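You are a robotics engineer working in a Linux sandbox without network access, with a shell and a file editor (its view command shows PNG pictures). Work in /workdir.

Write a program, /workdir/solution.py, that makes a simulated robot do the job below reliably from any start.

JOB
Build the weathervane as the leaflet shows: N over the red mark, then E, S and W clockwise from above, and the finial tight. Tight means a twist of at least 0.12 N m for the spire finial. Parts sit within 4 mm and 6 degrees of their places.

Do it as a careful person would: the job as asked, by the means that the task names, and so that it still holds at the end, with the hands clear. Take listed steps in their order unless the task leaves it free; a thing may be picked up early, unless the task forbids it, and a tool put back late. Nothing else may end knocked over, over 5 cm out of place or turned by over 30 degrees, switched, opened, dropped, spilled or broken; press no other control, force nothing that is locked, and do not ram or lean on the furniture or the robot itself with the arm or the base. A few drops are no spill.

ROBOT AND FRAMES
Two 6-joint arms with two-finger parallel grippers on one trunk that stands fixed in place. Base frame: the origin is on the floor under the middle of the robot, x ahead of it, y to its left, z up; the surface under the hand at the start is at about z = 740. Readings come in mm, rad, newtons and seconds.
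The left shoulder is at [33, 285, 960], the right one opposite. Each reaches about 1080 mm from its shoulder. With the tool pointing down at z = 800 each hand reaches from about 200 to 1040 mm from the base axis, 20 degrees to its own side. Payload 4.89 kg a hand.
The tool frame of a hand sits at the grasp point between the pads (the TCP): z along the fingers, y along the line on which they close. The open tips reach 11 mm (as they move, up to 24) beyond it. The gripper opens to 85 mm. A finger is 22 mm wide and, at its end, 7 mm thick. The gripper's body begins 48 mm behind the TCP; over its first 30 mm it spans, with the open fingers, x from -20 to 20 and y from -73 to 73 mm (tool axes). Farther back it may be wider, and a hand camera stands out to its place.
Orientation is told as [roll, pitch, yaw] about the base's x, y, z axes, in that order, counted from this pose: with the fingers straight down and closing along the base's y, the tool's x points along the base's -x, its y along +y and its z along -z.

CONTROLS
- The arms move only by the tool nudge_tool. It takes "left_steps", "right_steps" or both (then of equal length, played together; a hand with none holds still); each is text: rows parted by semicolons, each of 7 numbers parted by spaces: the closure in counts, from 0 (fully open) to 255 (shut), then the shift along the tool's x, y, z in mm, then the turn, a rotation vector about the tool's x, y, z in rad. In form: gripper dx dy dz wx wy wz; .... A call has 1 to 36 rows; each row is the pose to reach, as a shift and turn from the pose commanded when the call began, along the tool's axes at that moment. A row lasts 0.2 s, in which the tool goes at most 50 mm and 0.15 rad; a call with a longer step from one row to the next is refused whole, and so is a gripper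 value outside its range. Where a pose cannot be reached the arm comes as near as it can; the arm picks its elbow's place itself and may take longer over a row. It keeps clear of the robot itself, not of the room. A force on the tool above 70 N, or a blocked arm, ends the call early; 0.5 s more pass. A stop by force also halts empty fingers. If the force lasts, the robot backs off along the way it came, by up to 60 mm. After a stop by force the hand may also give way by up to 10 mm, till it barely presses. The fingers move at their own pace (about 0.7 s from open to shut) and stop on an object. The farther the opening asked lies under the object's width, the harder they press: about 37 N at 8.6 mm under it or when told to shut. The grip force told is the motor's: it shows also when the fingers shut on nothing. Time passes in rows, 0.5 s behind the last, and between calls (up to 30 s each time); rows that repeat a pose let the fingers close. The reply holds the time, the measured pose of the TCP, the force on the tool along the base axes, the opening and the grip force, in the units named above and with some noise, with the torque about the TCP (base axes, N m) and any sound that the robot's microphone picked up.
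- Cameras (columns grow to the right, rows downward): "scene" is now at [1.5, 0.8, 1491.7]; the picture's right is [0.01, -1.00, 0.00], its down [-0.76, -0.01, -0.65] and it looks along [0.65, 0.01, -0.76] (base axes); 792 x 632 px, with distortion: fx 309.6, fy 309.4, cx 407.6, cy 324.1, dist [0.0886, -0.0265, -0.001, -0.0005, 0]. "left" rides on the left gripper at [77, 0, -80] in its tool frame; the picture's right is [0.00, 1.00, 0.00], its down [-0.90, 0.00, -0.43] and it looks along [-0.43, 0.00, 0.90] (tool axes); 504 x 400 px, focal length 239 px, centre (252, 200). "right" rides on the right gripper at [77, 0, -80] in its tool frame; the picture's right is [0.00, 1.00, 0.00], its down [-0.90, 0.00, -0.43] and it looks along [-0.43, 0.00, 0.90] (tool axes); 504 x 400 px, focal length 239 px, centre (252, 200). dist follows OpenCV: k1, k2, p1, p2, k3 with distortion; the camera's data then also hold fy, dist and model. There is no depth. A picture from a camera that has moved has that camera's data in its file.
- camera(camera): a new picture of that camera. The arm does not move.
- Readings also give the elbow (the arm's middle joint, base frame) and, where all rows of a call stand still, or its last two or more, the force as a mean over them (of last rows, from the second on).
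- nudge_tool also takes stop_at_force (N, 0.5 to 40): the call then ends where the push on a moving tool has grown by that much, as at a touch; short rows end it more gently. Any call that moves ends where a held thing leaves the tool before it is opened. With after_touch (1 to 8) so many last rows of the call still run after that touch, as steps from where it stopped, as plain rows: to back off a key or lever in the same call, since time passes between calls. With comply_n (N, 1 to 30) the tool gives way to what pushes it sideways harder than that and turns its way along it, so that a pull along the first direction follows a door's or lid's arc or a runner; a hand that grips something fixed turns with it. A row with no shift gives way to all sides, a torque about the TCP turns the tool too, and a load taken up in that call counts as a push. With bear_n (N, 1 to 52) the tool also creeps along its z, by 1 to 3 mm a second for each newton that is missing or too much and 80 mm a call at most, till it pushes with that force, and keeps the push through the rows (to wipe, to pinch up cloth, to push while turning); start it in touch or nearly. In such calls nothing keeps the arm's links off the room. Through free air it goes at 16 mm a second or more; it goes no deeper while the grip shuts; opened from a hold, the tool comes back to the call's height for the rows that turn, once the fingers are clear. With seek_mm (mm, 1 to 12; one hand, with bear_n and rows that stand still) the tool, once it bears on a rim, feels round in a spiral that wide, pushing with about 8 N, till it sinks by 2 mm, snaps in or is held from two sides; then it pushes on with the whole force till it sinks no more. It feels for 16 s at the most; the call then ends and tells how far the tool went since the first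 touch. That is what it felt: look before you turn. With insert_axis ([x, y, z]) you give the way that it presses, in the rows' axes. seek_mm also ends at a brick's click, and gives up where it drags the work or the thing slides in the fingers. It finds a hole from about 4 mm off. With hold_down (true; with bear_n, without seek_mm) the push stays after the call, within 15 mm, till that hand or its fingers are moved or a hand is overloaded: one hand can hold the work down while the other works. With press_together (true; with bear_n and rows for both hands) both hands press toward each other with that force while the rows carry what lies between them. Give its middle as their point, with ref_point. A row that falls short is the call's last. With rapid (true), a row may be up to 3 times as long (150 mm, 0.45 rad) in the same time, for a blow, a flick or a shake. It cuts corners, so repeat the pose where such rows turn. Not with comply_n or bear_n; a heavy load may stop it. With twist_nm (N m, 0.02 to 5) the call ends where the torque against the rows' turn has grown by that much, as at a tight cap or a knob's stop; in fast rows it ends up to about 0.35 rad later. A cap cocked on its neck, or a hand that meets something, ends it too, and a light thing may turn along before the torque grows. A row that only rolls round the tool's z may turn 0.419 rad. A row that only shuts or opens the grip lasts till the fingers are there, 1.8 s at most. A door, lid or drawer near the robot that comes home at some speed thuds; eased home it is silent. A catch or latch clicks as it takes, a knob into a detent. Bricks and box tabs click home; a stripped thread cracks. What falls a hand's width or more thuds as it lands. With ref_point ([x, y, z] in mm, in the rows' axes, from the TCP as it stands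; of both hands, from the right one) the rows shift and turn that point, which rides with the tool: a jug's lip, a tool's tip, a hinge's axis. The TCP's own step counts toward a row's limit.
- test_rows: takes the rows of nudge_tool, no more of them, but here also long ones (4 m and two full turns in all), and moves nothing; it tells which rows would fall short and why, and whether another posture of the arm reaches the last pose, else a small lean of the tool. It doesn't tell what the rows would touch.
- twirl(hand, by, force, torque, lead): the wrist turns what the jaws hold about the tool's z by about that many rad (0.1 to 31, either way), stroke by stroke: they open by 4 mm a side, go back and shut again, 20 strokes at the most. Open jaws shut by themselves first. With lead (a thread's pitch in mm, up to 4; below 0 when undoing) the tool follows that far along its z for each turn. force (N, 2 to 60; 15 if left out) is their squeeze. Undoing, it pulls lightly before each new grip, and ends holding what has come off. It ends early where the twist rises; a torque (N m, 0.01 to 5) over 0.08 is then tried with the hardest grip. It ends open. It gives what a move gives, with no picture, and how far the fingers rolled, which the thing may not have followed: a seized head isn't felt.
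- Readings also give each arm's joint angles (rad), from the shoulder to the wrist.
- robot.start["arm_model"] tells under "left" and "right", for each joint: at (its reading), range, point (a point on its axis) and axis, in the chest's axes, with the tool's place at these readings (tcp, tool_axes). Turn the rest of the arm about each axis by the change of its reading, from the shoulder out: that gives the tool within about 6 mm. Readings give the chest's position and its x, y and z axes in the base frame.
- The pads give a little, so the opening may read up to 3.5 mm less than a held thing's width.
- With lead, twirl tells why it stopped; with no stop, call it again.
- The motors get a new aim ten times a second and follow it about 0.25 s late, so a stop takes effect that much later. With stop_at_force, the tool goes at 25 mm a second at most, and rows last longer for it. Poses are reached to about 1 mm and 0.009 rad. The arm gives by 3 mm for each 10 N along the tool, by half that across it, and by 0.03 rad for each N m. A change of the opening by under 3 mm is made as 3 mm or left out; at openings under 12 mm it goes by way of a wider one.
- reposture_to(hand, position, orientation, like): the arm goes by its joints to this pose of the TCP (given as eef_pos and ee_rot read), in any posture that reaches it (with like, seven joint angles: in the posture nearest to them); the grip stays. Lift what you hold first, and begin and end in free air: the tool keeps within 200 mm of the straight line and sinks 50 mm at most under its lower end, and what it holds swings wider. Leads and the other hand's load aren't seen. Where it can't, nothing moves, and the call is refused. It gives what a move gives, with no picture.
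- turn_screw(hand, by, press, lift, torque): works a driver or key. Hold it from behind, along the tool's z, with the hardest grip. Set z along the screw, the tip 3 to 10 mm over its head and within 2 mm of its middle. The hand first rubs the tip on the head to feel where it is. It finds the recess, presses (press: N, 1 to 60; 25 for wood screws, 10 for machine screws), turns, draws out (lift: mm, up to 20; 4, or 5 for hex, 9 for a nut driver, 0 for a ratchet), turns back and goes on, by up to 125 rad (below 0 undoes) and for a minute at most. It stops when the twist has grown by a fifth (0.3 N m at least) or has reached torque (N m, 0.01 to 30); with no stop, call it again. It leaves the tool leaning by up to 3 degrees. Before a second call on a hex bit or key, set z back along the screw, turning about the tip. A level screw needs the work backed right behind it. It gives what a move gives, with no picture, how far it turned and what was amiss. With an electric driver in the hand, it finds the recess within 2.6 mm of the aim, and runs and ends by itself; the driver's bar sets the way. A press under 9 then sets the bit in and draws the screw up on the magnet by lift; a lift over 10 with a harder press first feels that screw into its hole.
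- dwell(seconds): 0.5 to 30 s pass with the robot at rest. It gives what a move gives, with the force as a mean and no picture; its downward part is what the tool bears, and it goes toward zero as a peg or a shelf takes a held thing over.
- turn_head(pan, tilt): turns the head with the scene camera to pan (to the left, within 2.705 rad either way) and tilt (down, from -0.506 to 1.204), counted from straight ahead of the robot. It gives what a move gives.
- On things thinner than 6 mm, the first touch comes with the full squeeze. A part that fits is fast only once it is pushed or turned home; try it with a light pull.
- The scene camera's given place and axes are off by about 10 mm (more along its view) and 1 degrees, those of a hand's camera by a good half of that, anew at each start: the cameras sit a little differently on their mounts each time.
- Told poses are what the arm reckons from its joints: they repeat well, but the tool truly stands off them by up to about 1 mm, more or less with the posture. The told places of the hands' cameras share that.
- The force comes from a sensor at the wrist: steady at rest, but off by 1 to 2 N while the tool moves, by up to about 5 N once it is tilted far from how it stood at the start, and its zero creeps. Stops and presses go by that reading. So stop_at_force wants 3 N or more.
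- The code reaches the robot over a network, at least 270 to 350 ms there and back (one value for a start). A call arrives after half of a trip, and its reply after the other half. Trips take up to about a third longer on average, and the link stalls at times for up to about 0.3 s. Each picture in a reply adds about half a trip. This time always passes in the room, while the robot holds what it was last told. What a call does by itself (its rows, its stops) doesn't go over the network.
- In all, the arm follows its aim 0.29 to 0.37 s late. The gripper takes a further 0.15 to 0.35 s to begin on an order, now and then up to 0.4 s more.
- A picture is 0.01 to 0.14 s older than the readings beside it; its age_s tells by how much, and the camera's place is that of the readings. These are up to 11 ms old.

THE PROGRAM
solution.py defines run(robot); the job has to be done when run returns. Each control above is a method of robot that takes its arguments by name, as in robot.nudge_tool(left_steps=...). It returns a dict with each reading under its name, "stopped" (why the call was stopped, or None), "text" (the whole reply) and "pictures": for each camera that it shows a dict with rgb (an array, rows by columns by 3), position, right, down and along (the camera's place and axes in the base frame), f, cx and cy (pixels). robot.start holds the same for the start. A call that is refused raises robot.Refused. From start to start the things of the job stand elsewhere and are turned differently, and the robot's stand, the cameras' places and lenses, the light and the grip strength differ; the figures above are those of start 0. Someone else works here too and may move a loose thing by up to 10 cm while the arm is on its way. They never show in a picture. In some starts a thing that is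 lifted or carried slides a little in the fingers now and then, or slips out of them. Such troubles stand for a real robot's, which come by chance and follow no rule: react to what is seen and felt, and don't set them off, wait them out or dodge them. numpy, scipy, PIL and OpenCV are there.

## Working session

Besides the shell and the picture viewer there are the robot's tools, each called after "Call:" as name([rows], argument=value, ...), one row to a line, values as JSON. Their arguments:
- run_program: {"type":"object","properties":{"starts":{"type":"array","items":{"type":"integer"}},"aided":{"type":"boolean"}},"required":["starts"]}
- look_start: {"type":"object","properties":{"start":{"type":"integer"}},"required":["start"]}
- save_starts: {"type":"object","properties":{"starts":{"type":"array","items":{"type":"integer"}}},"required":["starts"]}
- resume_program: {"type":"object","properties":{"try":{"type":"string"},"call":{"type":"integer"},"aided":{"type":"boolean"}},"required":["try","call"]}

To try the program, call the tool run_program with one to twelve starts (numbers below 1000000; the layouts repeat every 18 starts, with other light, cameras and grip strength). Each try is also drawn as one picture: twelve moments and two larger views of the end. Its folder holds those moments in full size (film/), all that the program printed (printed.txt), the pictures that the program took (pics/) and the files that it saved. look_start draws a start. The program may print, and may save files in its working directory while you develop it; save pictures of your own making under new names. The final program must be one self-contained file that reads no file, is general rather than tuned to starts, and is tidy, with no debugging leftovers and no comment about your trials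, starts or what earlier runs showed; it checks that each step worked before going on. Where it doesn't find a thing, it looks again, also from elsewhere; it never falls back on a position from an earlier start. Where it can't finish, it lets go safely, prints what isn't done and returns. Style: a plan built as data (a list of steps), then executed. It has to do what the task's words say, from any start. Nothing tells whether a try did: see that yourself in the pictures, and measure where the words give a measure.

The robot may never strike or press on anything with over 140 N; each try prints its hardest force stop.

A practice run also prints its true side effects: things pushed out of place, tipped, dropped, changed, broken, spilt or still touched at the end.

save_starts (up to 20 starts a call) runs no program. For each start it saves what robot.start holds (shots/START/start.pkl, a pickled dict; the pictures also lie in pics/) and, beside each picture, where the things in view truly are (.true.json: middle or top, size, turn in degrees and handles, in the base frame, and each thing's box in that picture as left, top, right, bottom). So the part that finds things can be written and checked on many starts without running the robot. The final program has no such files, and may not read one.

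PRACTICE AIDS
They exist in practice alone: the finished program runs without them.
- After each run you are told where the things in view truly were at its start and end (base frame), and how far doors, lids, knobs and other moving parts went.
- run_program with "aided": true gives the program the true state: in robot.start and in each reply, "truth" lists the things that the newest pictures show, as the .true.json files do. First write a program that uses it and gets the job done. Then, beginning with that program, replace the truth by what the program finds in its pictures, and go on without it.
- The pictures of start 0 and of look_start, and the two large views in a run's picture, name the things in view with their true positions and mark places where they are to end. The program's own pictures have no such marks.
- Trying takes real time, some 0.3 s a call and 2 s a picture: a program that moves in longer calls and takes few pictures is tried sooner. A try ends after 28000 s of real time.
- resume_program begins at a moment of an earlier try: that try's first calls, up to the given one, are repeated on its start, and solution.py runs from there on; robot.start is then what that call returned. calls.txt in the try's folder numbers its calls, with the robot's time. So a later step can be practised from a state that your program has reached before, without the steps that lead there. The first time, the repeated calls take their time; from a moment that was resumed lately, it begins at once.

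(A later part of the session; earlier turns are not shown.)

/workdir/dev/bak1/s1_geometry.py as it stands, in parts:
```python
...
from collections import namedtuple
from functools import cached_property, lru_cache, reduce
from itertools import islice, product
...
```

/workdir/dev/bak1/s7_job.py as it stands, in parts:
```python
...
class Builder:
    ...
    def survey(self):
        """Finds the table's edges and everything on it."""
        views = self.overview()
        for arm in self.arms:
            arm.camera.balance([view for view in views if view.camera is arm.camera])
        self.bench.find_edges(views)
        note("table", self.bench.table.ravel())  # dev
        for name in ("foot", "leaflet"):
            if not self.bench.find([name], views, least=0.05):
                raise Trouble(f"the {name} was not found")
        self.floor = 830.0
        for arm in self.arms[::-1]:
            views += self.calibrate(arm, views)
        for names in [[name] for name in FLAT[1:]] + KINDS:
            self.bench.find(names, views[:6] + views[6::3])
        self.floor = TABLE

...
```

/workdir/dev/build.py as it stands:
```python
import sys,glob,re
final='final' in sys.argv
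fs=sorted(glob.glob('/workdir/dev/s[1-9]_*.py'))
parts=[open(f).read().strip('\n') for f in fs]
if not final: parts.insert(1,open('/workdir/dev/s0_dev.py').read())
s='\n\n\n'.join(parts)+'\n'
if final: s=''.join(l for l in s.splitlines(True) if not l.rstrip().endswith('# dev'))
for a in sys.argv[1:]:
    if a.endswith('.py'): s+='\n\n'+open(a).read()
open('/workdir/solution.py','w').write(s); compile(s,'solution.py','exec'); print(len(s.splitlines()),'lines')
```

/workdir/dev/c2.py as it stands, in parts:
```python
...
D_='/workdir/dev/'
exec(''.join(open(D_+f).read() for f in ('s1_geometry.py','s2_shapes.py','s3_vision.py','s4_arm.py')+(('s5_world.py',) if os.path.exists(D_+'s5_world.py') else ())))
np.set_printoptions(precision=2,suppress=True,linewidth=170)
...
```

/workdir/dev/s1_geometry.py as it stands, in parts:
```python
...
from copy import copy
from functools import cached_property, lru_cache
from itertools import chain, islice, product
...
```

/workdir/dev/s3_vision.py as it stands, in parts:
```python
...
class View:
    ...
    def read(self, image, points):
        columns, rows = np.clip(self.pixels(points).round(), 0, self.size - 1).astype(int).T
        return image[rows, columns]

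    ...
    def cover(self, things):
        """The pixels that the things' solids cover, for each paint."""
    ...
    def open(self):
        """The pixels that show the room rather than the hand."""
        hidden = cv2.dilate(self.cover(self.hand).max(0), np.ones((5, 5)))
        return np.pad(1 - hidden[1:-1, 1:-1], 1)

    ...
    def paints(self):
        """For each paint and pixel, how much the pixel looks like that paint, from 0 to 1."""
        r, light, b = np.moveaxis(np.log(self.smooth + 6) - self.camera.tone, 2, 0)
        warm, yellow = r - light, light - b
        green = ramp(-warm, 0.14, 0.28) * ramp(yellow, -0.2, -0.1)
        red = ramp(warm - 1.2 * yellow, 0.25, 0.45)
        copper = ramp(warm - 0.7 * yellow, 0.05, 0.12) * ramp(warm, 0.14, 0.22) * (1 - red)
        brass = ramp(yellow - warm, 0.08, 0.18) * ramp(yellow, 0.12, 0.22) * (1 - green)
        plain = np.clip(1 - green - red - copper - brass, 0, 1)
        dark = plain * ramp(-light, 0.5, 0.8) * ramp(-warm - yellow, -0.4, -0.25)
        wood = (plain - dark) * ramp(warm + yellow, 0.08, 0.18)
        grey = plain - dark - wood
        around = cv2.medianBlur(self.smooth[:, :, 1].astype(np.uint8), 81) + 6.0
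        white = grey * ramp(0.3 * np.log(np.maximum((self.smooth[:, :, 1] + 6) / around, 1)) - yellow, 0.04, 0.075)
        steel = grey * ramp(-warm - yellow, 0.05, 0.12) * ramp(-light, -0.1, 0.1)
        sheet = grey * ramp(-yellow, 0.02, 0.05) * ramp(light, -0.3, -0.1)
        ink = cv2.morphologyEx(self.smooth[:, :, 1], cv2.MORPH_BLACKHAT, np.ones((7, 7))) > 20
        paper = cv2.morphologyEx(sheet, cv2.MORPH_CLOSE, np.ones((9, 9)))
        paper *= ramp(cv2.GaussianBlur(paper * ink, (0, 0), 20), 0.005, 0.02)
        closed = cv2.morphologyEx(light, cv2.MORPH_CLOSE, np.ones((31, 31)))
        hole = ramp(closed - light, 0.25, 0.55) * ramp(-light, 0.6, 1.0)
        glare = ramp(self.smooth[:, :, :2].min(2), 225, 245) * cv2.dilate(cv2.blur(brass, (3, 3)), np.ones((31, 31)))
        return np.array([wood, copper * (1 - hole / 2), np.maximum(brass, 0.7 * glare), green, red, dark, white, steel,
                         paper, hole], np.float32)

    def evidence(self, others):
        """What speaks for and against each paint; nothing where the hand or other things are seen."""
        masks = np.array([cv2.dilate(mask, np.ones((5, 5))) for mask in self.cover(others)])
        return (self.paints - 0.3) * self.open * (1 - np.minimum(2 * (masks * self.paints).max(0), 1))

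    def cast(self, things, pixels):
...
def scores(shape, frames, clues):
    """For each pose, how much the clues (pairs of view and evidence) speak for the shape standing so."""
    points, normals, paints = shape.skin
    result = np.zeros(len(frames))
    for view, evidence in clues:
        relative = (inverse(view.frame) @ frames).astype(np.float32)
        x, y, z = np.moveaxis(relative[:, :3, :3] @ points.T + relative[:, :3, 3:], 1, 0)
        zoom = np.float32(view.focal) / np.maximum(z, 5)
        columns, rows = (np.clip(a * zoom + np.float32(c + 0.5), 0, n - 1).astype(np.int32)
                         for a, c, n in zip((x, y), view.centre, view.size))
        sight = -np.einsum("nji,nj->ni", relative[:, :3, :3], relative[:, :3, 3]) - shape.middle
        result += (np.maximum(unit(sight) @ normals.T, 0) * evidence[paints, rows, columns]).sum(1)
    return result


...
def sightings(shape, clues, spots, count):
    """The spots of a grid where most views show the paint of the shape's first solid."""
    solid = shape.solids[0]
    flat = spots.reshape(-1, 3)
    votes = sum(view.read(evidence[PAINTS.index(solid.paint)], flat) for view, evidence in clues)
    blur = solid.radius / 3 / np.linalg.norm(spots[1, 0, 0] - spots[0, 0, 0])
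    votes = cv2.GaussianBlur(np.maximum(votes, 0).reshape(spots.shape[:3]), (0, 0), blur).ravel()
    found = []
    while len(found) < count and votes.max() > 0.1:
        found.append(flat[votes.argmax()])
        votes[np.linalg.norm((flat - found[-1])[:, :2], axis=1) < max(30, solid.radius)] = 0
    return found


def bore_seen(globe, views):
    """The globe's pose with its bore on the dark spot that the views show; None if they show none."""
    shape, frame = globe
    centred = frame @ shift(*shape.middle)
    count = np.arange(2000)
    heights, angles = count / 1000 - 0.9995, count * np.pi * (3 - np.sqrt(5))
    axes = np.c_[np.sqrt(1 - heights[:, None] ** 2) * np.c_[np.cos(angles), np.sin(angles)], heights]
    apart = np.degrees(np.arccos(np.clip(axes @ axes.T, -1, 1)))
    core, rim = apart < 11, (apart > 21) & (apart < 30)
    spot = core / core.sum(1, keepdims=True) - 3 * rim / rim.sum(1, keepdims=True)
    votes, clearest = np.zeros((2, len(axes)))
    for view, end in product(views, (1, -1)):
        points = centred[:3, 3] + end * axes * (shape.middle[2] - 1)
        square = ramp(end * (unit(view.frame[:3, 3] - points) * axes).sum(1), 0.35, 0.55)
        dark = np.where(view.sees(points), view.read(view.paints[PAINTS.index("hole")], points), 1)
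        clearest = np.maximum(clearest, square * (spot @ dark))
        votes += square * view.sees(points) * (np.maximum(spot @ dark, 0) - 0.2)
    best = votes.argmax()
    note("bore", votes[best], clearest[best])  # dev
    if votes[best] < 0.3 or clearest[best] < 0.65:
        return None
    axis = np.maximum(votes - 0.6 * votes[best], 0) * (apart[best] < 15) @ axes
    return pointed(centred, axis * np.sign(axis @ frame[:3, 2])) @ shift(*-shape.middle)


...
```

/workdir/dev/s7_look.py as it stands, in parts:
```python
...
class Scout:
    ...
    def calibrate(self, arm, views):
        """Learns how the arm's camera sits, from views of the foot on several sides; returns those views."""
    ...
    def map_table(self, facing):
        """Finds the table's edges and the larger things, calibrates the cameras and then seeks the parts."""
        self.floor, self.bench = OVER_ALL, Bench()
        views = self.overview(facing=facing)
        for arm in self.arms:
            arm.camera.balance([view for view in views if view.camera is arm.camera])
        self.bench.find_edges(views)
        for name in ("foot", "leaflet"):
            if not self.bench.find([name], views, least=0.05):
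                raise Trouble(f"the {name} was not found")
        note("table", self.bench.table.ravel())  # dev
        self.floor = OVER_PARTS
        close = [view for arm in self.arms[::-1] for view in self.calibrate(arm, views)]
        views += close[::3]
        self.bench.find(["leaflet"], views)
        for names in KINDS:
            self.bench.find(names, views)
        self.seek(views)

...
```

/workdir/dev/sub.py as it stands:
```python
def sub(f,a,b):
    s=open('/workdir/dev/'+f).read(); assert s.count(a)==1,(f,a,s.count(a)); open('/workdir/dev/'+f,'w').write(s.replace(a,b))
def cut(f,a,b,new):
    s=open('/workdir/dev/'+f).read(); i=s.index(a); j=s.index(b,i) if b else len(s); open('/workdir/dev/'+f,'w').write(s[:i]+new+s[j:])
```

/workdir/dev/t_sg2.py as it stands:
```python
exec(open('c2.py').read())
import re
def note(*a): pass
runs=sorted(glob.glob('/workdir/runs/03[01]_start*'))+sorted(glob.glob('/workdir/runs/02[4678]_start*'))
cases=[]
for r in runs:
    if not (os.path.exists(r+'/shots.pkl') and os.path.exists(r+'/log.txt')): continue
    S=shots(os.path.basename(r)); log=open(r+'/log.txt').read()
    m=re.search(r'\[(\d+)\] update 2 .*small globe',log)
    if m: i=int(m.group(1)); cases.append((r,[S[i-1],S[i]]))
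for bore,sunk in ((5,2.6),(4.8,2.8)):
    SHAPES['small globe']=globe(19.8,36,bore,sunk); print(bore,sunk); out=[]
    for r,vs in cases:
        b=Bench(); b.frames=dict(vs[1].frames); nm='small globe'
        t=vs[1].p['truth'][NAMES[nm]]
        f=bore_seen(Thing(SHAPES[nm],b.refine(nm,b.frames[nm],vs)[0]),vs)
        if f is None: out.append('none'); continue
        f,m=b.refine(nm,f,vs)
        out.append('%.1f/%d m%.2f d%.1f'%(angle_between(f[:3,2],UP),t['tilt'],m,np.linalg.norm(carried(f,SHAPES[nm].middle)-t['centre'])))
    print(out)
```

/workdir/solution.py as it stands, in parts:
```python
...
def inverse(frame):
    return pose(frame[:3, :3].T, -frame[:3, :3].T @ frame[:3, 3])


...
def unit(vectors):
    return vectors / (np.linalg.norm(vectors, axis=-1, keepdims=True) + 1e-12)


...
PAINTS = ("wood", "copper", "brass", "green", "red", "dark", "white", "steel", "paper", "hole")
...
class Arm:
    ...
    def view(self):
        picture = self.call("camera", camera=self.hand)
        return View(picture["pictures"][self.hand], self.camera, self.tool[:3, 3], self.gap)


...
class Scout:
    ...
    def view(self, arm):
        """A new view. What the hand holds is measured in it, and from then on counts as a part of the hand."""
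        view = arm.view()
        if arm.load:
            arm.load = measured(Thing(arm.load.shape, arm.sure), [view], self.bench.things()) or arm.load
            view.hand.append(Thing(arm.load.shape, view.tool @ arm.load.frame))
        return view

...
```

```bash
cd /workdir/dev; sed -n 1,200p mock.py | cut -c1-170 | head -120
```

```text
"""Kinematic stand-in for the robot: python mock.py LAYOUT"""
import sys,os,json,time
L=int(sys.argv[1]); D='/tmp/m'+os.environ.get('DROP',str(L)).replace(' ','_'); os.makedirs(D,exist_ok=True); os.chdir(D)
for f in ('log.txt','shots.pkl'):
    if os.path.exists(f): os.remove(f)
exec(open(os.environ.get('SOL','/workdir/solution.py')).read())
import glob
TT={}
for f in glob.glob(f'/workdir/shots/{L}/pics/*.true.json'):
    j=json.load(open(f)); TT.update({t['name']:t for t in (j if isinstance(j,list) else j['things'])})
TT.setdefault('weathervane leaflet',dict(centre=[1096,-311,873],yaw=-104,tilt=0))
if 'letter board' not in TT:
    ls=[TT[NAMES[n]] for n in LETTERS]; c=np.mean([t['centre'] for t in ls],0); TT['letter board']=dict(centre=c-turn('z',ls[0]['yaw'])[:3,0]*3.7,yaw=ls[0]['yaw'],tilt=0)
def truepose(n,t):
    if n in FLAT: return shift(*t['centre'][:2],740)@turn('z',t['yaw'])
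    P=SHAPES[n].points; c=(P.min(0)+P.max(0))/2
    f=shift(*t['centre'])@turn('z',t['yaw'])
    if n=='hub' and t['tilt']>3:
        b=truepose('globe board',TT['globe board']); loc=carried(inverse(b),t['centre']); d=np.array([np.sign(loc[0]),0,0]) if abs(loc[0])/102>abs(loc[1])/125 else np.arr
        f=pointed(f,UP*np.cos(a)+b[:3,:3]@d*np.sin(a))
    elif n!='arrow': f=f@turn('y',t['tilt'])
    return f@shift(*-c)
def rgb(u,v,l): return np.array([130,125,105])*np.exp([l+u,l,l-v])
COLS=dict(wood=rgb(.13,.17,-.2),copper=rgb(.38,.26,-.55),brass=rgb(.13,.5,-.4),green=rgb(-.52,.05,-.4),red=rgb(1.1,0,-.9),dark=rgb(0,-.08,-1.1),white=rgb(0,-.06,.3),steel
class Refused(Exception): pass
class Mock:
    Refused=Refused
    def __init__(s):
        s.start=pickle.load(open(f'/workdir/shots/{L}/start.pkl','rb')); s.r=dict(s.start); s.calls=0; s.pics=0; s.rows=0
        s.T={h:pose(Rotation.from_euler('xyz',s.r[h+'_ee_rot']).as_matrix(),s.r[h+'_eef_pos'])@turn('y',180) for h in SIDE}; s.gap={h:85. for h in SIDE}; s.held={}
        s.P={n:truepose(n,TT[k]) for n,k in NAMES.items() if k in TT}; s.hook=None
        if len(s.P)<14: print('missing',set(NAMES)-set(s.P))
        c=np.array([t['centre'] for t in TT.values()]); s.left=max(540,c[:,1].max()+130); s.back=max(1040,TT['weathervane leaflet']['centre'][0]+130)
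    def reply(s,stopped=None):
        s.calls+=1
        for h in SIDE: s.r.update({h+'_eef_pos':s.T[h][:3,3].copy(),h+'_ee_rot':Rotation.from_matrix((s.T[h]@turn('y',180))[:3,:3]).as_euler('xyz'),h+'_finger_gap':s.gap[
        return dict(s.r,stopped=stopped,text=str(stopped))
    def dwell(s,**k): return s.reply()
    def twirl(s,hand,**k):
        n=s.held.pop(hand,(None,))[0]; s.gap[hand]=31; s.P['finial'][2,3]=950.4; return s.reply('the twist at the wrist rose to the torque asked for')
    def nudge_tool(s,left_steps=None,right_steps=None,**k):
        h='left' if left_steps else 'right'; T0=s.T[h]; rows=[np.array(r.split(),float) for r in (left_steps or right_steps).split(';')]; s.rows+=len(rows)
        for r in rows:
            T=T0@screw(r[1:]); d,a=difference(T,s.T[h]); assert d<=50.01 and a<=8.6,(d,a)
            if not arm_skeleton(h,T): note('MOCK reach',h,T[:3,3])
            g=85*(1-r[0]/255); g0=s.gap[h]
            if h in s.held and g>s.gap[h]: del s.held[h]
            if h not in s.held:
                s.gap[h]=g
                if g<1:
                    for n,f in s.P.items():
                        if n in FLAT: continue
                        q=carried(inverse(T)@f,SHAPES[n].surface); q=q[(abs(q[:,0])<12)&(abs(q[:,1])<g0/2+1)&(q[:,2]>-15)&(q[:,2]<26)]
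                        if len(q): s.held[h]=(n,inverse(T)@f); s.gap[h]=np.ptp(q[:,1])
            s.T[h]=T
            if h in s.held:
                n,f=s.held[h]; s.P[n]=T@f
                st=[p for p in PLAN if p.part==n][0]; seat=s.P['foot']@shift(z=102*(st.on=='hub'))@st.place@shift(z=7*(n=='finial')); d=min(((s.P[n]-q)[:3]@np.r_[SHAPES[n
                if np.hypot(*d[:2])>5: d=np.array([0,0,carried(s.P[n],SHAPES[n].points)[:,2].min()-739.5])
                if d[2]<0: s.T[h]=shift(z=-d[2])@T; s.P[n]=s.T[h]@f; return s.reply('touch')
            if s.hook: s.hook(s,h)
        return s.reply()
    def camera(s,camera):
        s.pics+=1; F=s.T[camera]@MOUNT; p=dict(rgb=np.zeros((400,504,3)),position=F[:3,3],right=F[:3,0],down=F[:3,1],along=F[:3,2],f=238.7,cx=252,cy=200)
        c=Camera(); c.correction=screw(np.array([2,-3,5,.005,-.004,.003])); v=View(p,c,s.T[camera][:3,3],s.gap[camera]); px=np.stack(np.meshgrid(np.arange(504),np.arange(
        g=eye+rays*((740-eye[2])/np.minimum(rays[...,2:],-1e-3)); on=(g[...,0]<s.back)&(g[...,0]>s.back-850)&(g[...,1]<s.left)&(g[...,1]>s.left-1300)
        im=np.where(on[...,None],rgb(0,0,0),rgb(-.03,-.1,-.3)); Z=np.full((400,504),np.inf)
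        hand=Shape([Solid(c,'dark') for c in box_corners(hand_boxes(s.gap[camera])[[6,7,8,11,12,13]])])
        for sh,f in [(SHAPES[n],f) for n,f in s.P.items()]+[(hand,s.T[camera])]:
            e=carried(inverse(f),eye)
            for so in sh.solids:
                l=carried(inverse(v.frame)@f,so.points)
                if l[:,2].max()<10: continue
                m=np.zeros((400,504),np.uint8); cv2.fillConvexPoly(m,cv2.convexHull(v.project(l).round().astype(np.int32)),1); m=cv2.dilate(m,np.ones((3,3)))>0
                if not m.any(): continue
                rr=rays[m]@f[:3,:3]; d=so.entry(e,rr); ok=d<Z[m]
                if not ok.any(): continue
                q=e+rr[ok]*d[ok,None]; col=np.tile(COLS[so.paint],(len(q),1))
                if so.paint=='paper': col[(q[:,0]%40<3)|(q[:,2]%40<3)]*=0.5
                i,j=np.nonzero(m); Z[i[ok],j[ok]]=d[ok]; im[i[ok],j[ok]]=col
        p['rgb']=cv2.GaussianBlur(im,(0,0),.7).clip(0,255).astype(np.uint8); cv2.imwrite('%03d.png'%(s.pics-1),p['rgb'][::-1,::-1,::-1])
        tr=[]
        for n,f in s.P.items():
            P=SHAPES[n].points; tr.append(dict(name=NAMES[n],centre=carried(f,(P.min(0)+P.max(0))/2),yaw=heading(f[:3,0]),tilt=angle_between(f[:3,2],UP)))
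        return dict(pictures={camera:p},truth=tr)
m=Mock(); t=time.time()
if len(sys.argv)>2: exec(open(sys.argv[2]).read())
run(m); print(L,'calls',m.calls,'rows',m.rows,'pics',m.pics,'%.0fs'%(time.time()-t),'off',[round(float(np.linalg.norm((m.P[p.part]-m.P[p.on]@p.place if p.on=='foot' else 
```

```bash
cd /workdir/dev; mkdir -p bak7; cp s?_*.py bak7/; cat > /tmp/e.py <<'EOF'
exec(open('/workdir/dev/sub.py').read())
sub('s3_vision.py',"paper, hole], np.float32)","paper, hole], np.float16)")
sub('s3_vision.py','''        masks = np.array([cv2.dilate(mask, np.ones((5, 5))) for mask in self.cover(others)])
        return (self.paints - 0.3) * self.open * (1 - np.minimum(2 * (masks * self.paints).max(0), 1))
''','''        claimed = reduce(np.maximum, (cv2.dilate(mask, np.ones((5, 5))) * paint.astype(np.float32)
                                      for mask, paint in zip(self.cover(others), self.paints)))
        free = self.open * (1 - np.minimum(2 * claimed, 1))
        return np.array([(paint * free - 0.3 * free).astype(np.float16) for paint in self.paints])
''')
sub('s1_geometry.py',"cached_property, lru_cache","cached_property, lru_cache, reduce")
sub('s3_vision.py',"view.read(evidence[PAINTS.index(solid.paint)], flat) for","view.read(evidence[PAINTS.index(solid.paint)], flat).astype(float) for")
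sub('s3_vision.py','''np.sin(angles)], heights]
''','''np.sin(angles)], heights].astype(np.float32)
''')
sub('s3_vision.py',"spot = core / core.sum(1, keepdims=True) - 3 * rim / rim.sum(1, keepdims=True)","spot = core / core.sum(1, np.float32, keepdims=True) - rim * (3 / rim.sum(1, np.float32, keepdims=True))")
sub('s7_look.py','''        close = [view for arm in self.arms[::-1] for view in self.calibrate(arm, views)]
        views += close[::3]
''','''        for arm in self.arms[::-1]:
            views += self.calibrate(arm, views)[::3]
''')
EOF
python /tmp/e.py; python build.py; cp ../solution.py /tmp/dev_sol.py; cp final_v1.py ../solution.py; SOL=/tmp/dev_sol.py python mock.py 3 /workdir/dev/h_mem.py; python -c "import numpy; print(numpy.__version__)"
```

```text
2101 lines
peak 101 now 101 ('begin',)
peak 187 now 187 ('find', ['foot'])
peak 207 now 207 ('calibrate', 'right')
peak 223 now 223 ('calibrate', 'left')
peak 231 now 223 ('find', ['leaflet'])
peak 252 now 231 ('find', ['arrow'])
peak 252 now 200 ('move', 'large globe')
peak 362 now 218 ('load', 1)
peak 363 now 221 ('move', 'hub')
peak 363 now 222 ('move', 'N')
peak 363 now 225 ('move', 'E')
peak 363 now 226 ('move', 'S')
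peak 363 now 228 ('move', 'W')
peak 363 now 238 ('move', 'small globe')
peak 363 now 248 ('move', 'ring')
peak 363 now 249 ('move', 'arrow')
peak 363 now 250 ('move', 'arrow')
peak 363 now 251 ('move', 'finial')
The weathervane is built and its finial is tight.
3 calls 293 rows 1841 pics 97 97s off [0.1, 0.2, 0.2, 0.5, 0.3, 0.4, 0.1, 0.0, 0.1, 0.1]
2.3.5
```

```bash
cd /workdir/dev; cat > /tmp/e.py <<'EOF'
exec(open('/workdir/dev/sub.py').read())
sub('s3_vision.py','''    for view, evidence in clues:
        relative = (inverse(view.frame) @ frames).astype(np.float32)
''','''    for (view, evidence), first in product(clues, range(0, len(frames), 400)):
        batch = slice(first, first + 400)
        relative = (inverse(view.frame) @ frames[batch]).astype(np.float32)
''')
sub('s3_vision.py',"        result += (np.maximum(unit(sight)","        result[batch] += (np.maximum(unit(sight)")
EOF
python /tmp/e.py; python build.py; cp ../solution.py /tmp/dev_sol.py; cp final_v1.py ../solution.py; (SOL=/tmp/dev_sol.py python mock.py 4 /workdir/dev/h_mem.py | grep -v move) & (SOL=/tmp/dev_sol.py python mock.py 10 /workdir/dev/h_mem.py | tail -n 4); wait;  sed -i 's/^for bore,sunk in .*/for bore,sunk in ((4.8,2.8),):/' t_sg2.py t_sg.py; python t_sg2.py; python t_sg.py | grep -v "0\.[0-3]deg.*0\.[0-3]deg"
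```

```text
2102 lines
peak 101 now 101 ('begin',)
peak 187 now 187 ('find', ['foot'])
peak 230 now 208 ('calibrate', 'right')
peak 253 now 225 ('find', ['arrow'])
peak 314 now 175 ('load', 1)
The weathervane is built and its finial is tight.
4 calls 285 rows 1658 pics 95 138s off [0.0, 0.0, 0.2, 0.4, 0.1, 0.1, 0.1, 0.0, 0.2, 0.0]
peak 321 now 226 ('move', 'finial')
peak 321 now 226 ('move', 'finial')
The weathervane is built and its finial is tight.
10 calls 285 rows 1647 pics 95 138s off [0.1, 0.2, 0.1, 0.1, 0.2, 0.4, 0.1, 0.0, 0.4, 0.1]
4.8 2.8
['2.9/0 m0.87 d1.2', '3.6/0 m0.78 d0.5', '3.3/0 m0.88 d0.3', '3.7/0 m0.86 d0.9', '3.7/0 m0.85 d0.9', '2.3/0 m0.81 d1.0', '3.0/0 m0.84 d1.1', '2.4/0 m0.87 d0.8', '3.4/0 m0.85 d1.1', '3.6/0 m0.87 d0.8', '3.7/0 m0.84 d0.1', '3.5/0 m0.78 d0.2', '3.2/0 m0.85 d0.4', '2.5/0 m0.85 d1.3', '3.0/0 m0.87 d0.7', '1.3/0 m0.83 d1.0', '3.1/0 m0.83 d0.5', '2.8/0 m0.80 d0.4']
28
(4.8, 2.8)
```

Call:
run_program(starts=[129,132,133,134,135,137,138,139,141,142,143,144])

```text
start 129: the program ran to its end; ended at 1103 s after 394 calls; force stops 0; side effects: none; picture: runs/035_start129/film.png
truly, at the start (base frame, mm): weathervane foot middle [835.0, 34.0, 850.0], turned -29.0 degrees; large globe middle [623.0, 202.0, 766.0], turned -61.0 degrees; compass hub middle [786.0, 405.0, 771.0], turned -73.0 degrees; small globe middle [976.0, 107.0, 758.0], turned 31.0 degrees; nylon bearing ring middle [896.0, 367.0, 774.0], turned -83.0 degrees; wind arrow middle [979.0, 388.0, 793.0], turned -83.0 degrees; north arm middle [883.0, -293.0, 789.0], turned -92.0 degrees; east arm middle [737.0, -162.0, 789.0], turned -92.0 degrees; south arm middle [733.0, -288.0, 789.0], turned -92.0 degrees; west arm middle [887.0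, -169.0, 789.0], turned -92.0 degrees; spire finial middle [730.0, 210.0, 762.0], turned -107.0 degrees; letter board middle [810.0, -223.0, 758.0], turned -92.0 degrees
truly, at the end (base frame, mm): weathervane foot middle [835.0, 34.0, 850.0], turned -29.0 degrees; large globe middle [835.0, 34.0, 816.0], turned -89.0 degrees; compass hub middle [835.0, 34.0, 855.0], turned -120.0 degrees; small globe middle [835.0, 34.0, 886.0], turned 121.0 degrees; nylon bearing ring middle [835.0, 34.0, 910.0], turned -89.0 degrees; wind arrow middle [831.0, 36.0, 937.0], turned -29.0 degrees; north arm middle [895.0, -1.0, 876.0], turned -30.0 degrees; east arm middle [801.0, -26.0, 876.0], turned -120.0 degrees; south arm middle [775.0, 68.0, 876.0], turned 150.0 degrees; west arm middle [871.0, 95.0, 876.0], turned 60.0 degrees; spire finial middle [835.0, 34.0, 972.0], turned -106.0 degrees
The weathervane is built and its finial is tight.

start 132: the program ran to its end; ended at 1380 s after 607 calls; force stops 1, the hardest at 70 N; side effects: none; picture: runs/035_start132/film.png
truly, at the start (base frame, mm): weathervane foot middle [829.0, -1.0, 850.0], turned -110.0 degrees; large globe middle [890.0, 277.0, 767.0], turned -123.0 degrees; compass hub middle [577.0, 34.0, 753.0], turned -128.0 degrees; small globe middle [749.0, 167.0, 776.0], turned -175.0 degrees; nylon bearing ring middle [722.0, 231.0, 774.0], turned -93.0 degrees; wind arrow middle [808.0, 237.0, 793.0], turned -93.0 degrees; north arm middle [735.0, -301.0, 789.0], turned -80.0 degrees; east arm middle [566.0, -203.0, 789.0], turned -80.0 degrees; south arm middle [587.0, -326.0, 789.0], turned -80.0 degrees; west arm middle [714.0, -179.0, 789.0], turned -80.0 degrees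; spire finial middle [487.0, 82.0, 762.0], turned 12.0 degrees; globe board middle [712.0, 224.0, 766.0], turned -93.0 degrees; letter board middle [650.0, -247.0, 758.0], turned -80.0 degrees
truly, at the end (base frame, mm): weathervane foot middle [776.0, 37.0, 859.0], turned -65.0 degrees; large globe middle [776.0, 41.0, 826.0], turned -73.0 degrees; compass hub middle [776.0, 37.0, 865.0], turned -63.0 degrees; small globe middle [752.0, 168.0, 776.0], turned -174.0 degrees; nylon bearing ring middle [724.0, 232.0, 774.0], turned -92.0 degrees; wind arrow middle [805.0, 237.0, 793.0], turned -32.0 degrees; north arm middle [808.0, -27.0, 879.0], turned -63.0 degrees; east arm middle [715.0, 3.0, 882.0], turned -153.0 degrees; south arm middle [744.0, 96.0, 892.0], turned 117.0 degrees; west arm middle [407.0, 418.0, 761.0], turned 180.0 degrees; spire finial middle [487.0, 82.0, 762.0], turned 12.0 degrees
Fitting the W: the foot is not where it was
Fitting the W: the right arm was stopped on its way: stopped in row 9 (right hand): the force on the tool passed its limit at 70 N (the readings are from after the stop); the commanded pose is now the measured one
Stopped because the W could not be fitted. Not fitted: W, small globe, ring, arrow, finial.

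start 133: the program ran to its end; ended at 1036 s after 395 calls; force stops 0; side effects: none; picture: runs/035_start133/film.png
truly, at the start (base frame, mm): weathervane foot middle [846.0, -99.0, 850.0], turned 173.0 degrees; large globe middle [640.0, -103.0, 766.0], turned 54.0 degrees; compass hub middle [732.0, 88.0, 753.0], turned 129.0 degrees; small globe middle [956.0, 74.0, 758.0], turned 87.0 degrees; nylon bearing ring middle [887.0, 192.0, 774.0], turned -73.0 degrees; wind arrow middle [965.0, 228.0, 793.0], turned -73.0 degrees; north arm middle [764.0, -500.0, 789.0], turned -118.0 degrees; east arm middle [690.0, -318.0, 789.0], turned -118.0 degrees; south arm middle [631.0, -429.0, 789.0], turned -118.0 degrees; west arm middle [821.0, -390.0, 789.0], turned -118.0 degrees; spire finial middle [638.0, 130.0, 762.0], turned 101.0 degrees; letter board middle [729.0, -405.0, 758.0], turned -118.0 degrees
truly, at the end (base frame, mm): weathervane foot middle [846.0, -99.0, 850.0], turned 173.0 degrees; large globe middle [847.0, -99.0, 816.0], turned 46.0 degrees; compass hub middle [846.0, -99.0, 855.0], turned 82.0 degrees; small globe middle [847.0, -99.0, 886.0], turned 108.0 degrees; nylon bearing ring middle [846.0, -99.0, 910.0], turned -60.0 degrees; wind arrow middle [851.0, -100.0, 937.0], turned 172.0 degrees; north arm middle [778.0, -90.0, 876.0], turned 172.0 degrees; east arm middle [856.0, -31.0, 876.0], turned 82.0 degrees; west arm middle [837.0, -169.0, 876.0], turned -98.0 degrees; spire finial middle [846.0, -99.0, 972.0], turned 77.0 degrees
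The weathervane is built and its finial is tight.

start 134: the program ran to its end; ended at 1082 s after 396 calls; force stops 0; side effects: none; picture: runs/035_start134/film.png
truly, at the start (base frame, mm): weathervane foot middle [689.0, -16.0, 850.0], turned 85.0 degrees; large globe middle [478.0, -58.0, 766.0], turned -111.0 degrees; compass hub middle [671.0, 429.0, 765.0], turned 137.0 degrees; small globe middle [689.0, 182.0, 758.0], turned -51.0 degrees; nylon bearing ring middle [670.0, 317.0, 774.0], turned -97.0 degrees; wind arrow middle [755.0, 317.0, 793.0], turned -97.0 degrees; north arm middle [698.0, -360.0, 789.0], turned -89.0 degrees; east arm middle [545.0, -238.0, 789.0], turned -89.0 degrees; south arm middle [548.0, -364.0, 789.0], turned -89.0 degrees; west arm middle [695.0, -236.0, 789.0], turned -89.0 degrees; spire finial middle [538.0, 79.0, 762.0], turned -46.0 degrees; globe board middle [659.0, 311.0, 766.0], turned -97.0 degrees; letter board middle [621.0, -295.0, 758.0], turned -89.0 degrees
truly, at the end (base frame, mm): weathervane foot middle [689.0, -16.0, 850.0], turned 85.0 degrees; large globe middle [689.0, -16.0, 816.0], turned -129.0 degrees; compass hub middle [689.0, -16.0, 855.0], turned 84.0 degrees; small globe middle [690.0, -16.0, 886.0], turned 0.0 degrees; nylon bearing ring middle [689.0, -16.0, 910.0], turned -129.0 degrees; wind arrow middle [689.0, -21.0, 937.0], turned 86.0 degrees; north arm middle [696.0, 53.0, 876.0], turned 84.0 degrees; east arm middle [757.0, -23.0, 876.0], turned -6.0 degrees; south arm middle [682.0, -85.0, 876.0], turned -96.0 degrees; west arm middle [619.0, -9.0, 876.0], turned 174.0 degrees; spire finial middle [689.0, -16.0, 972.0], turned -35.0 degrees
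The weathervane is built and its finial is tight.

start 135: the program ran to its end; ended at 1180 s after 456 calls; force stops 0; side effects: none; picture: runs/035_start135/film.png
truly, at the start (base frame, mm): weathervane foot middle [536.0, -70.0, 850.0], turned 172.0 degrees; large globe middle [619.0, 354.0, 784.0], turned 142.0 degrees; compass hub middle [553.0, 164.0, 753.0], turned -97.0 degrees; small globe middle [917.0, 248.0, 758.0], turned 100.0 degrees; nylon bearing ring middle [740.0, 275.0, 774.0], turned -90.0 degrees; wind arrow middle [825.0, 286.0, 793.0], turned -90.0 degrees; north arm middle [832.0, -327.0, 789.0], turned -91.0 degrees; east arm middle [685.0, -197.0, 789.0], turned -91.0 degrees; south arm middle [682.0, -323.0, 789.0], turned -91.0 degrees; west arm middle [835.0, -203.0, 789.0], turned -91.0 degrees; spire finial middle [612.0, -444.0, 762.0], turned 87.0 degrees; globe board middle [730.0, 268.0, 766.0], turned -90.0 degrees; letter board middle [759.0, -258.0, 758.0], turned -91.0 degrees; weathervane leaflet middle [1011.0, -281.0, 873.0], turned -93.0 degrees
truly, at the end (base frame, mm): weathervane foot middle [536.0, -70.0, 850.0], turned 172.0 degrees; large globe middle [535.0, -70.0, 816.0], turned 118.0 degrees; compass hub middle [536.0, -70.0, 855.0], turned -99.0 degrees; small globe middle [536.0, -70.0, 886.0], turned 58.0 degrees; nylon bearing ring middle [535.0, -70.0, 910.0], turned -103.0 degrees; wind arrow middle [541.0, -71.0, 937.0], turned 172.0 degrees; north arm middle [467.0, -59.0, 876.0], turned 171.0 degrees; east arm middle [547.0, -2.0, 876.0], turned 81.0 degrees; south arm middle [604.0, -81.0, 876.0], turned -9.0 degrees; west arm middle [525.0, -139.0, 876.0], turned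 -99.0 degrees; spire finial middle [536.0, -70.0, 972.0], turned 140.0 degrees
Fitting the N: the part left the fingers
The weathervane is built and its finial is tight.

start 137: the program ran to its end; ended at 1042 s after 385 calls; force stops 0; side effects: none; picture: runs/035_start137/film.png
truly, at the start (base frame, mm): weathervane foot middle [685.0, -17.0, 850.0], turned -162.0 degrees; large globe middle [749.0, 178.0, 784.0], turned -126.0 degrees; compass hub middle [741.0, 414.0, 762.0], turned -47.0 degrees; small globe middle [840.0, 341.0, 776.0], turned 34.0 degrees; nylon bearing ring middle [829.0, 266.0, 774.0], turned -100.0 degrees; wind arrow middle [915.0, 262.0, 793.0], turned -100.0 degrees; north arm middle [785.0, -375.0, 789.0], turned -91.0 degrees; east arm middle [638.0, -246.0, 789.0], turned -91.0 degrees; south arm middle [636.0, -371.0, 789.0], turned -91.0 degrees; west arm middle [788.0, -251.0, 789.0], turned -91.0 degrees; spire finial middle [915.0, 27.0, 762.0], turned 176.0 degrees; letter board middle [712.0, -306.0, 758.0], turned -91.0 degrees; globe board middle [818.0, 261.0, 766.0], turned -100.0 degrees
truly, at the end (base frame, mm): weathervane foot middle [685.0, -17.0, 850.0], turned -162.0 degrees; large globe middle [685.0, -17.0, 816.0], turned -139.0 degrees; compass hub middle [685.0, -17.0, 855.0], turned -162.0 degrees; small globe middle [685.0, -17.0, 886.0], turned 24.0 degrees; nylon bearing ring middle [685.0, -17.0, 910.0], turned -143.0 degrees; wind arrow middle [690.0, -15.0, 937.0], turned -162.0 degrees; north arm middle [619.0, -38.0, 876.0], turned -162.0 degrees; east arm middle [664.0, 49.0, 876.0], turned 108.0 degrees; south arm middle [751.0, 4.0, 876.0], turned 18.0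 degrees; west arm middle [706.0, -84.0, 876.0], turned -72.0 degrees; spire finial middle [685.0, -17.0, 972.0], turned -155.0 degrees
The weathervane is built and its finial is tight.

start 138: the program ran to its end; ended at 1044 s after 378 calls; force stops 0; side effects: none; picture: runs/035_start138/film.png
truly, at the start (base frame, mm): weathervane foot middle [689.0, 57.0, 850.0], turned 8.0 degrees; large globe middle [441.0, -24.0, 766.0], turned -150.0 degrees; compass hub middle [415.0, 266.0, 753.0], turned -139.0 degrees; small globe middle [497.0, 486.0, 776.0], turned 45.0 degrees; nylon bearing ring middle [592.0, 402.0, 774.0], turned -96.0 degrees; wind arrow middle [677.0, 404.0, 793.0], turned -96.0 degrees; north arm middle [728.0, -261.0, 789.0], turned -80.0 degrees; east arm middle [559.0, -163.0, 789.0], turned -80.0 degrees; south arm middle [581.0, -287.0, 789.0], turned -80.0 degrees; west arm middle [707.0, -139.0, 789.0], turned -80.0 degrees; spire finial middle [571.0, 236.0, 762.0], turned -119.0 degrees; letter board middle [643.0, -208.0, 758.0], turned -80.0 degrees; weathervane leaflet middle [912.0, -206.0, 873.0], turned -97.0 degrees; globe board middle [581.0, 396.0, 766.0], turned -96.0 degrees
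truly, at the end (base frame, mm): weathervane foot middle [689.0, 57.0, 850.0], turned 8.0 degrees; large globe middle [689.0, 57.0, 816.0], turned -111.0 degrees; compass hub middle [689.0, 57.0, 855.0], turned -173.0 degrees; small globe middle [689.0, 57.0, 886.0], turned 36.0 degrees; nylon bearing ring middle [689.0, 57.0, 910.0], turned -123.0 degrees; wind arrow middle [683.0, 56.0, 937.0], turned 8.0 degrees; north arm middle [757.0, 65.0, 876.0], turned 7.0 degrees; east arm middle [697.0, -11.0, 876.0], turned -83.0 degrees; south arm middle [620.0, 48.0, 876.0], turned -173.0 degrees; west arm middle [680.0, 127.0, 876.0], turned 97.0 degrees; spire finial middle [689.0, 57.0, 972.0], turned -130.0 degrees
The weathervane is built and its finial is tight.

start 139: the program ran to its end; ended at 1126 s after 400 calls; force stops 0; side effects: none; picture: runs/035_start139/film.png
truly, at the start (base frame, mm): weathervane foot middle [462.0, -49.0, 850.0], turned 2.0 degrees; large globe middle [783.0, -76.0, 766.0], turned 71.0 degrees; compass hub middle [743.0, 90.0, 767.0], turned -107.0 degrees; small globe middle [669.0, -17.0, 758.0], turned -88.0 degrees; nylon bearing ring middle [770.0, 211.0, 774.0], turned -106.0 degrees; wind arrow middle [855.0, 198.0, 793.0], turned -106.0 degrees; north arm middle [712.0, -450.0, 789.0], turned -93.0 degrees; east arm middle [568.0, -317.0, 789.0], turned -93.0 degrees; south arm middle [562.0, -442.0, 789.0], turned -93.0 degrees; west arm middle [718.0, -326.0, 789.0], turned -93.0 degrees; spire finial middle [578.0, -122.0, 762.0], turned -89.0 degrees; letter board middle [640.0, -379.0, 758.0], turned -93.0 degrees; globe board middle [758.0, 207.0, 766.0], turned -106.0 degrees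; weathervane leaflet middle [909.0, -384.0, 873.0], turned -96.0 degrees
truly, at the end (base frame, mm): weathervane foot middle [462.0, -49.0, 850.0], turned 2.0 degrees; large globe middle [462.0, -49.0, 816.0], turned 79.0 degrees; compass hub middle [463.0, -49.0, 855.0], turned -178.0 degrees; small globe middle [462.0, -49.0, 886.0], turned -124.0 degrees; nylon bearing ring middle [463.0, -49.0, 910.0], turned -139.0 degrees; wind arrow middle [457.0, -49.0, 937.0], turned 2.0 degrees; north arm middle [532.0, -47.0, 876.0], turned 2.0 degrees; east arm middle [465.0, -118.0, 876.0], turned -88.0 degrees; south arm middle [393.0, -51.0, 876.0], turned -178.0 degrees; west arm middle [461.0, 21.0, 876.0], turned 92.0 degrees; spire finial middle [462.0, -49.0, 972.0], turned -129.0 degrees
Fitting the S: the part left the fingers
The weathervane is built and its finial is tight.

start 141: the program ran to its end; ended at 1092 s after 394 calls; force stops 0; side effects: none; picture: runs/035_start141/film.png
truly, at the start (base frame, mm): weathervane foot middle [655.0, 97.0, 850.0], turned 180.0 degrees; large globe middle [518.0, 42.0, 766.0], turned -14.0 degrees; compass hub middle [590.0, 350.0, 753.0], turned -118.0 degrees; small globe middle [751.0, -47.0, 758.0], turned -142.0 degrees; nylon bearing ring middle [772.0, 339.0, 774.0], turned -102.0 degrees; wind arrow middle [857.0, 331.0, 793.0], turned -102.0 degrees; north arm middle [775.0, -361.0, 789.0], turned -106.0 degrees; east arm middle [665.0, -199.0, 789.0], turned -106.0 degrees; south arm middle [631.0, -320.0, 789.0], turned -106.0 degrees; west arm middle [809.0, -242.0, 789.0], turned -106.0 degrees; spire finial middle [647.0, -41.0, 762.0], turned 56.0 degrees; globe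 board middle [760.0, 334.0, 766.0], turned -102.0 degrees; letter board middle [721.0, -276.0, 758.0], turned -106.0 degrees; weathervane leaflet middle [1030.0, -136.0, 873.0], turned -98.0 degrees
truly, at the end (base frame, mm): weathervane foot middle [655.0, 97.0, 850.0], turned 180.0 degrees; large globe middle [655.0, 98.0, 816.0], turned -13.0 degrees; compass hub middle [655.0, 97.0, 855.0], turned -90.0 degrees; small globe middle [655.0, 98.0, 886.0], turned -134.0 degrees; nylon bearing ring middle [655.0, 97.0, 910.0], turned -139.0 degrees; wind arrow middle [660.0, 97.0, 937.0], turned 180.0 degrees; north arm middle [586.0, 98.0, 876.0], turned 180.0 degrees; east arm middle [655.0, 166.0, 876.0], turned 90.0 degrees; south arm middle [724.0, 97.0, 876.0], turned 0.0 degrees; west arm middle [655.0, 27.0, 876.0], turned -90.0 degrees; spire finial middle [655.0, 97.0, 972.0], turned -122.0 degrees
The weathervane is built and its finial is tight.

start 142: the program ran to its end; ended at 952 s after 362 calls; force stops 0; side effects: none; picture: runs/035_start142/film.png
truly, at the start (base frame, mm): weathervane foot middle [552.0, 130.0, 850.0], turned -44.0 degrees; large globe middle [961.0, 156.0, 766.0], turned -167.0 degrees; compass hub middle [689.0, 358.0, 771.0], turned -130.0 degrees; small globe middle [704.0, 82.0, 758.0], turned 80.0 degrees; nylon bearing ring middle [810.0, 387.0, 774.0], turned -84.0 degrees; wind arrow middle [893.0, 406.0, 793.0], turned -84.0 degrees; north arm middle [848.0, -198.0, 789.0], turned -87.0 degrees; east arm middle [693.0, -79.0, 789.0], turned -87.0 degrees; south arm middle [698.0, -205.0, 789.0], turned -87.0 degrees; west arm middle [843.0, -74.0, 789.0], turned -87.0 degrees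; spire finial middle [684.0, -369.0, 762.0], turned 49.0 degrees; globe board middle [801.0, 379.0, 766.0], turned -84.0 degrees; letter board middle [770.0, -134.0, 758.0], turned -87.0 degrees
truly, at the end (base frame, mm): weathervane foot middle [552.0, 130.0, 850.0], turned -44.0 degrees; large globe middle [552.0, 130.0, 816.0], turned 171.0 degrees; compass hub middle [552.0, 130.0, 855.0], turned -45.0 degrees; small globe middle [552.0, 130.0, 886.0], turned -166.0 degrees; nylon bearing ring middle [552.0, 130.0, 910.0], turned -91.0 degrees; wind arrow middle [548.0, 133.0, 937.0], turned -44.0 degrees; north arm middle [601.0, 81.0, 876.0], turned -45.0 degrees; east arm middle [503.0, 81.0, 876.0], turned -135.0 degrees; south arm middle [503.0, 179.0, 876.0], turned 135.0 degrees; west arm middle [602.0, 179.0, 876.0], turned 45.0 degrees; spire finial middle [552.0, 130.0, 972.0], turned 94.0 degrees
The weathervane is built and its finial is tight.

start 143: the program ran to its end; ended at 1294 s after 448 calls; force stops 0; side effects: none; picture: runs/035_start143/film.png
truly, at the start (base frame, mm): weathervane foot middle [846.0, 30.0, 850.0], turned 97.0 degrees; large globe middle [738.0, 336.0, 784.0], turned 118.0 degrees; compass hub middle [476.0, 77.0, 753.0], turned -162.0 degrees; small globe middle [649.0, 367.0, 758.0], turned 47.0 degrees; nylon bearing ring middle [776.0, 282.0, 774.0], turned -73.0 degrees; wind arrow middle [855.0, 316.0, 793.0], turned -73.0 degrees; north arm middle [681.0, -238.0, 789.0], turned -57.0 degrees; east arm middle [487.0, -215.0, 789.0], turned -57.0 degrees; south arm middle [555.0, -320.0, 789.0], turned -57.0 degrees; west arm middle [613.0, -134.0, 789.0], turned -57.0 degrees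; spire finial middle [574.0, 37.0, 762.0], turned -92.0 degrees; globe board middle [769.0, 272.0, 766.0], turned -73.0 degrees; weathervane leaflet middle [875.0, -367.0, 873.0], turned -87.0 degrees; letter board middle [581.0, -222.0, 758.0], turned -57.0 degrees
truly, at the end (base frame, mm): weathervane foot middle [846.0, 30.0, 850.0], turned 97.0 degrees; large globe middle [846.0, 30.0, 816.0], turned 115.0 degrees; compass hub middle [846.0, 30.0, 855.0], turned -83.0 degrees; small globe middle [846.0, 30.0, 886.0], turned 87.0 degrees; nylon bearing ring middle [846.0, 30.0, 910.0], turned -72.0 degrees; wind arrow middle [846.0, 25.0, 937.0], turned 97.0 degrees; north arm middle [838.0, 99.0, 876.0], turned 97.0 degrees; east arm middle [914.0, 38.0, 876.0], turned 7.0 degrees; south arm middle [854.0, -39.0, 876.0], turned -83.0 degrees; west arm middle [776.0, 21.0, 876.0], turned -173.0 degrees; spire finial middle [846.0, 30.0, 972.0], turned -96.0 degrees
Fitting the hub: the part left the fingers
Fitting the hub: the part left the fingers
The weathervane is built and its finial is tight.

start 144: the program ran to its end; ended at 1079 s after 391 calls; force stops 0; side effects: none; picture: runs/035_start144/film.png
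truly, at the start (base frame, mm): weathervane foot middle [608.0, -29.0, 850.0], turned -50.0 degrees; large globe middle [814.0, 239.0, 766.0], turned -82.0 degrees; compass hub middle [504.0, 379.0, 761.0], turned 37.0 degrees; small globe middle [457.0, 152.0, 776.0], turned 139.0 degrees; nylon bearing ring middle [577.0, 242.0, 774.0], turned -95.0 degrees; wind arrow middle [663.0, 245.0, 793.0], turned -95.0 degrees; north arm middle [569.0, -443.0, 789.0], turned -108.0 degrees; east arm middle [465.0, -277.0, 789.0], turned -108.0 degrees; south arm middle [426.0, -397.0, 789.0], turned -108.0 degrees; west arm middle [607.0, -325.0, 789.0], turned -108.0 degrees; spire finial middle [744.0, -50.0, 762.0], turned -118.0 degrees; weathervane leaflet middle [797.0, -421.0, 873.0], turned -90.0 degrees; letter board middle [519.0, -356.0, 758.0], turned -108.0 degrees; globe board middle [567.0, 235.0, 766.0], turned -95.0 degrees
truly, at the end (base frame, mm): weathervane foot middle [608.0, -29.0, 850.0], turned -50.0 degrees; large globe middle [608.0, -29.0, 816.0], turned -167.0 degrees; compass hub middle [608.0, -29.0, 855.0], turned -141.0 degrees; small globe middle [608.0, -29.0, 886.0], turned 100.0 degrees; nylon bearing ring middle [608.0, -30.0, 910.0], turned -95.0 degrees; wind arrow middle [605.0, -25.0, 937.0], turned -49.0 degrees; north arm middle [652.0, -83.0, 876.0], turned -51.0 degrees; east arm middle [555.0, -73.0, 876.0], turned -141.0 degrees; south arm middle [564.0, 24.0, 876.0], turned 129.0 degrees; west arm middle [663.0, 15.0, 876.0], turned 39.0 degrees; spire finial middle [608.0, -29.0, 972.0], turned -2.0 degrees; letter board middle [519.0, -356.0, 758.0], turned -108.0 degrees
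The weathervane is built and its finial is tight.
```

```bash
cd /workdir; pkill -f memlog.sh; sort -k3 -n /tmp/mem.log | head -2; awk '{printf "%s:%s ",$1,substr($4,1,3)}' runs/035_start132/calls.txt | cut -d' ' -f185-330
```

```text
185:nud 186:cam 187:dwe 188:nud 189:nud 190:nud 191:nud 192:dwe 193:cam 194:nud 195:nud 196:cam 197:nud 198:nud 199:dwe 200:nud 201:dwe 202:nud 203:nud 204:nud 205:nud 206:cam 207:nud 208:cam 209:nud 210:nud 211:nud 212:cam 213:nud 214:cam 215:nud 216:nud 217:cam 218:dwe 219:nud 220:nud 221:nud 222:nud 223:dwe 224:cam 225:nud 226:cam 227:nud 228:nud 229:nud 230:cam 231:nud 232:cam 233:nud 234:nud 235:cam 236:nud 237:nud 238:dwe 239:nud 240:dwe 241:nud 242:nud 243:nud 244:nud 245:nud 246:nud 247:cam 248:nud 249:cam 250:nud 251:nud 252:nud 253:nud 254:cam 255:dwe 256:nud 257:nud 258:nud 259:nud 260:dwe 261:cam 262:nud 263:cam 264:nud 265:nud 266:dwe 267:nud 268:dwe 269:nud 270:nud 271:nud 272:nud 273:nud 274:nud 275:cam 276:nud 277:cam 278:nud 279:nud 280:nud 281:nud 282:cam 283:dwe 284:nud 285:nud 286:nud 287:nud 288:dwe 289:cam 290:nud 291:nud 292:cam 293:nud 294:cam 295:nud 296:cam 297:nud 298:nud 299:cam 300:nud 301:cam 302:nud 303:cam 304:nud 305:nud 306:nud 307:cam 308:nud 309:nud 310:dwe 311:nud 312:dwe 313:nud 314:nud 315:nud 316:nud 317:nud 318:nud 319:cam 320:nud 321:cam 322:nud 323:nud 324:cam 325:dwe 326:nud 327:nud 328:nud 329:nud 330:dwesort: cannot read: /tmp/mem.log: No such file or directory
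```

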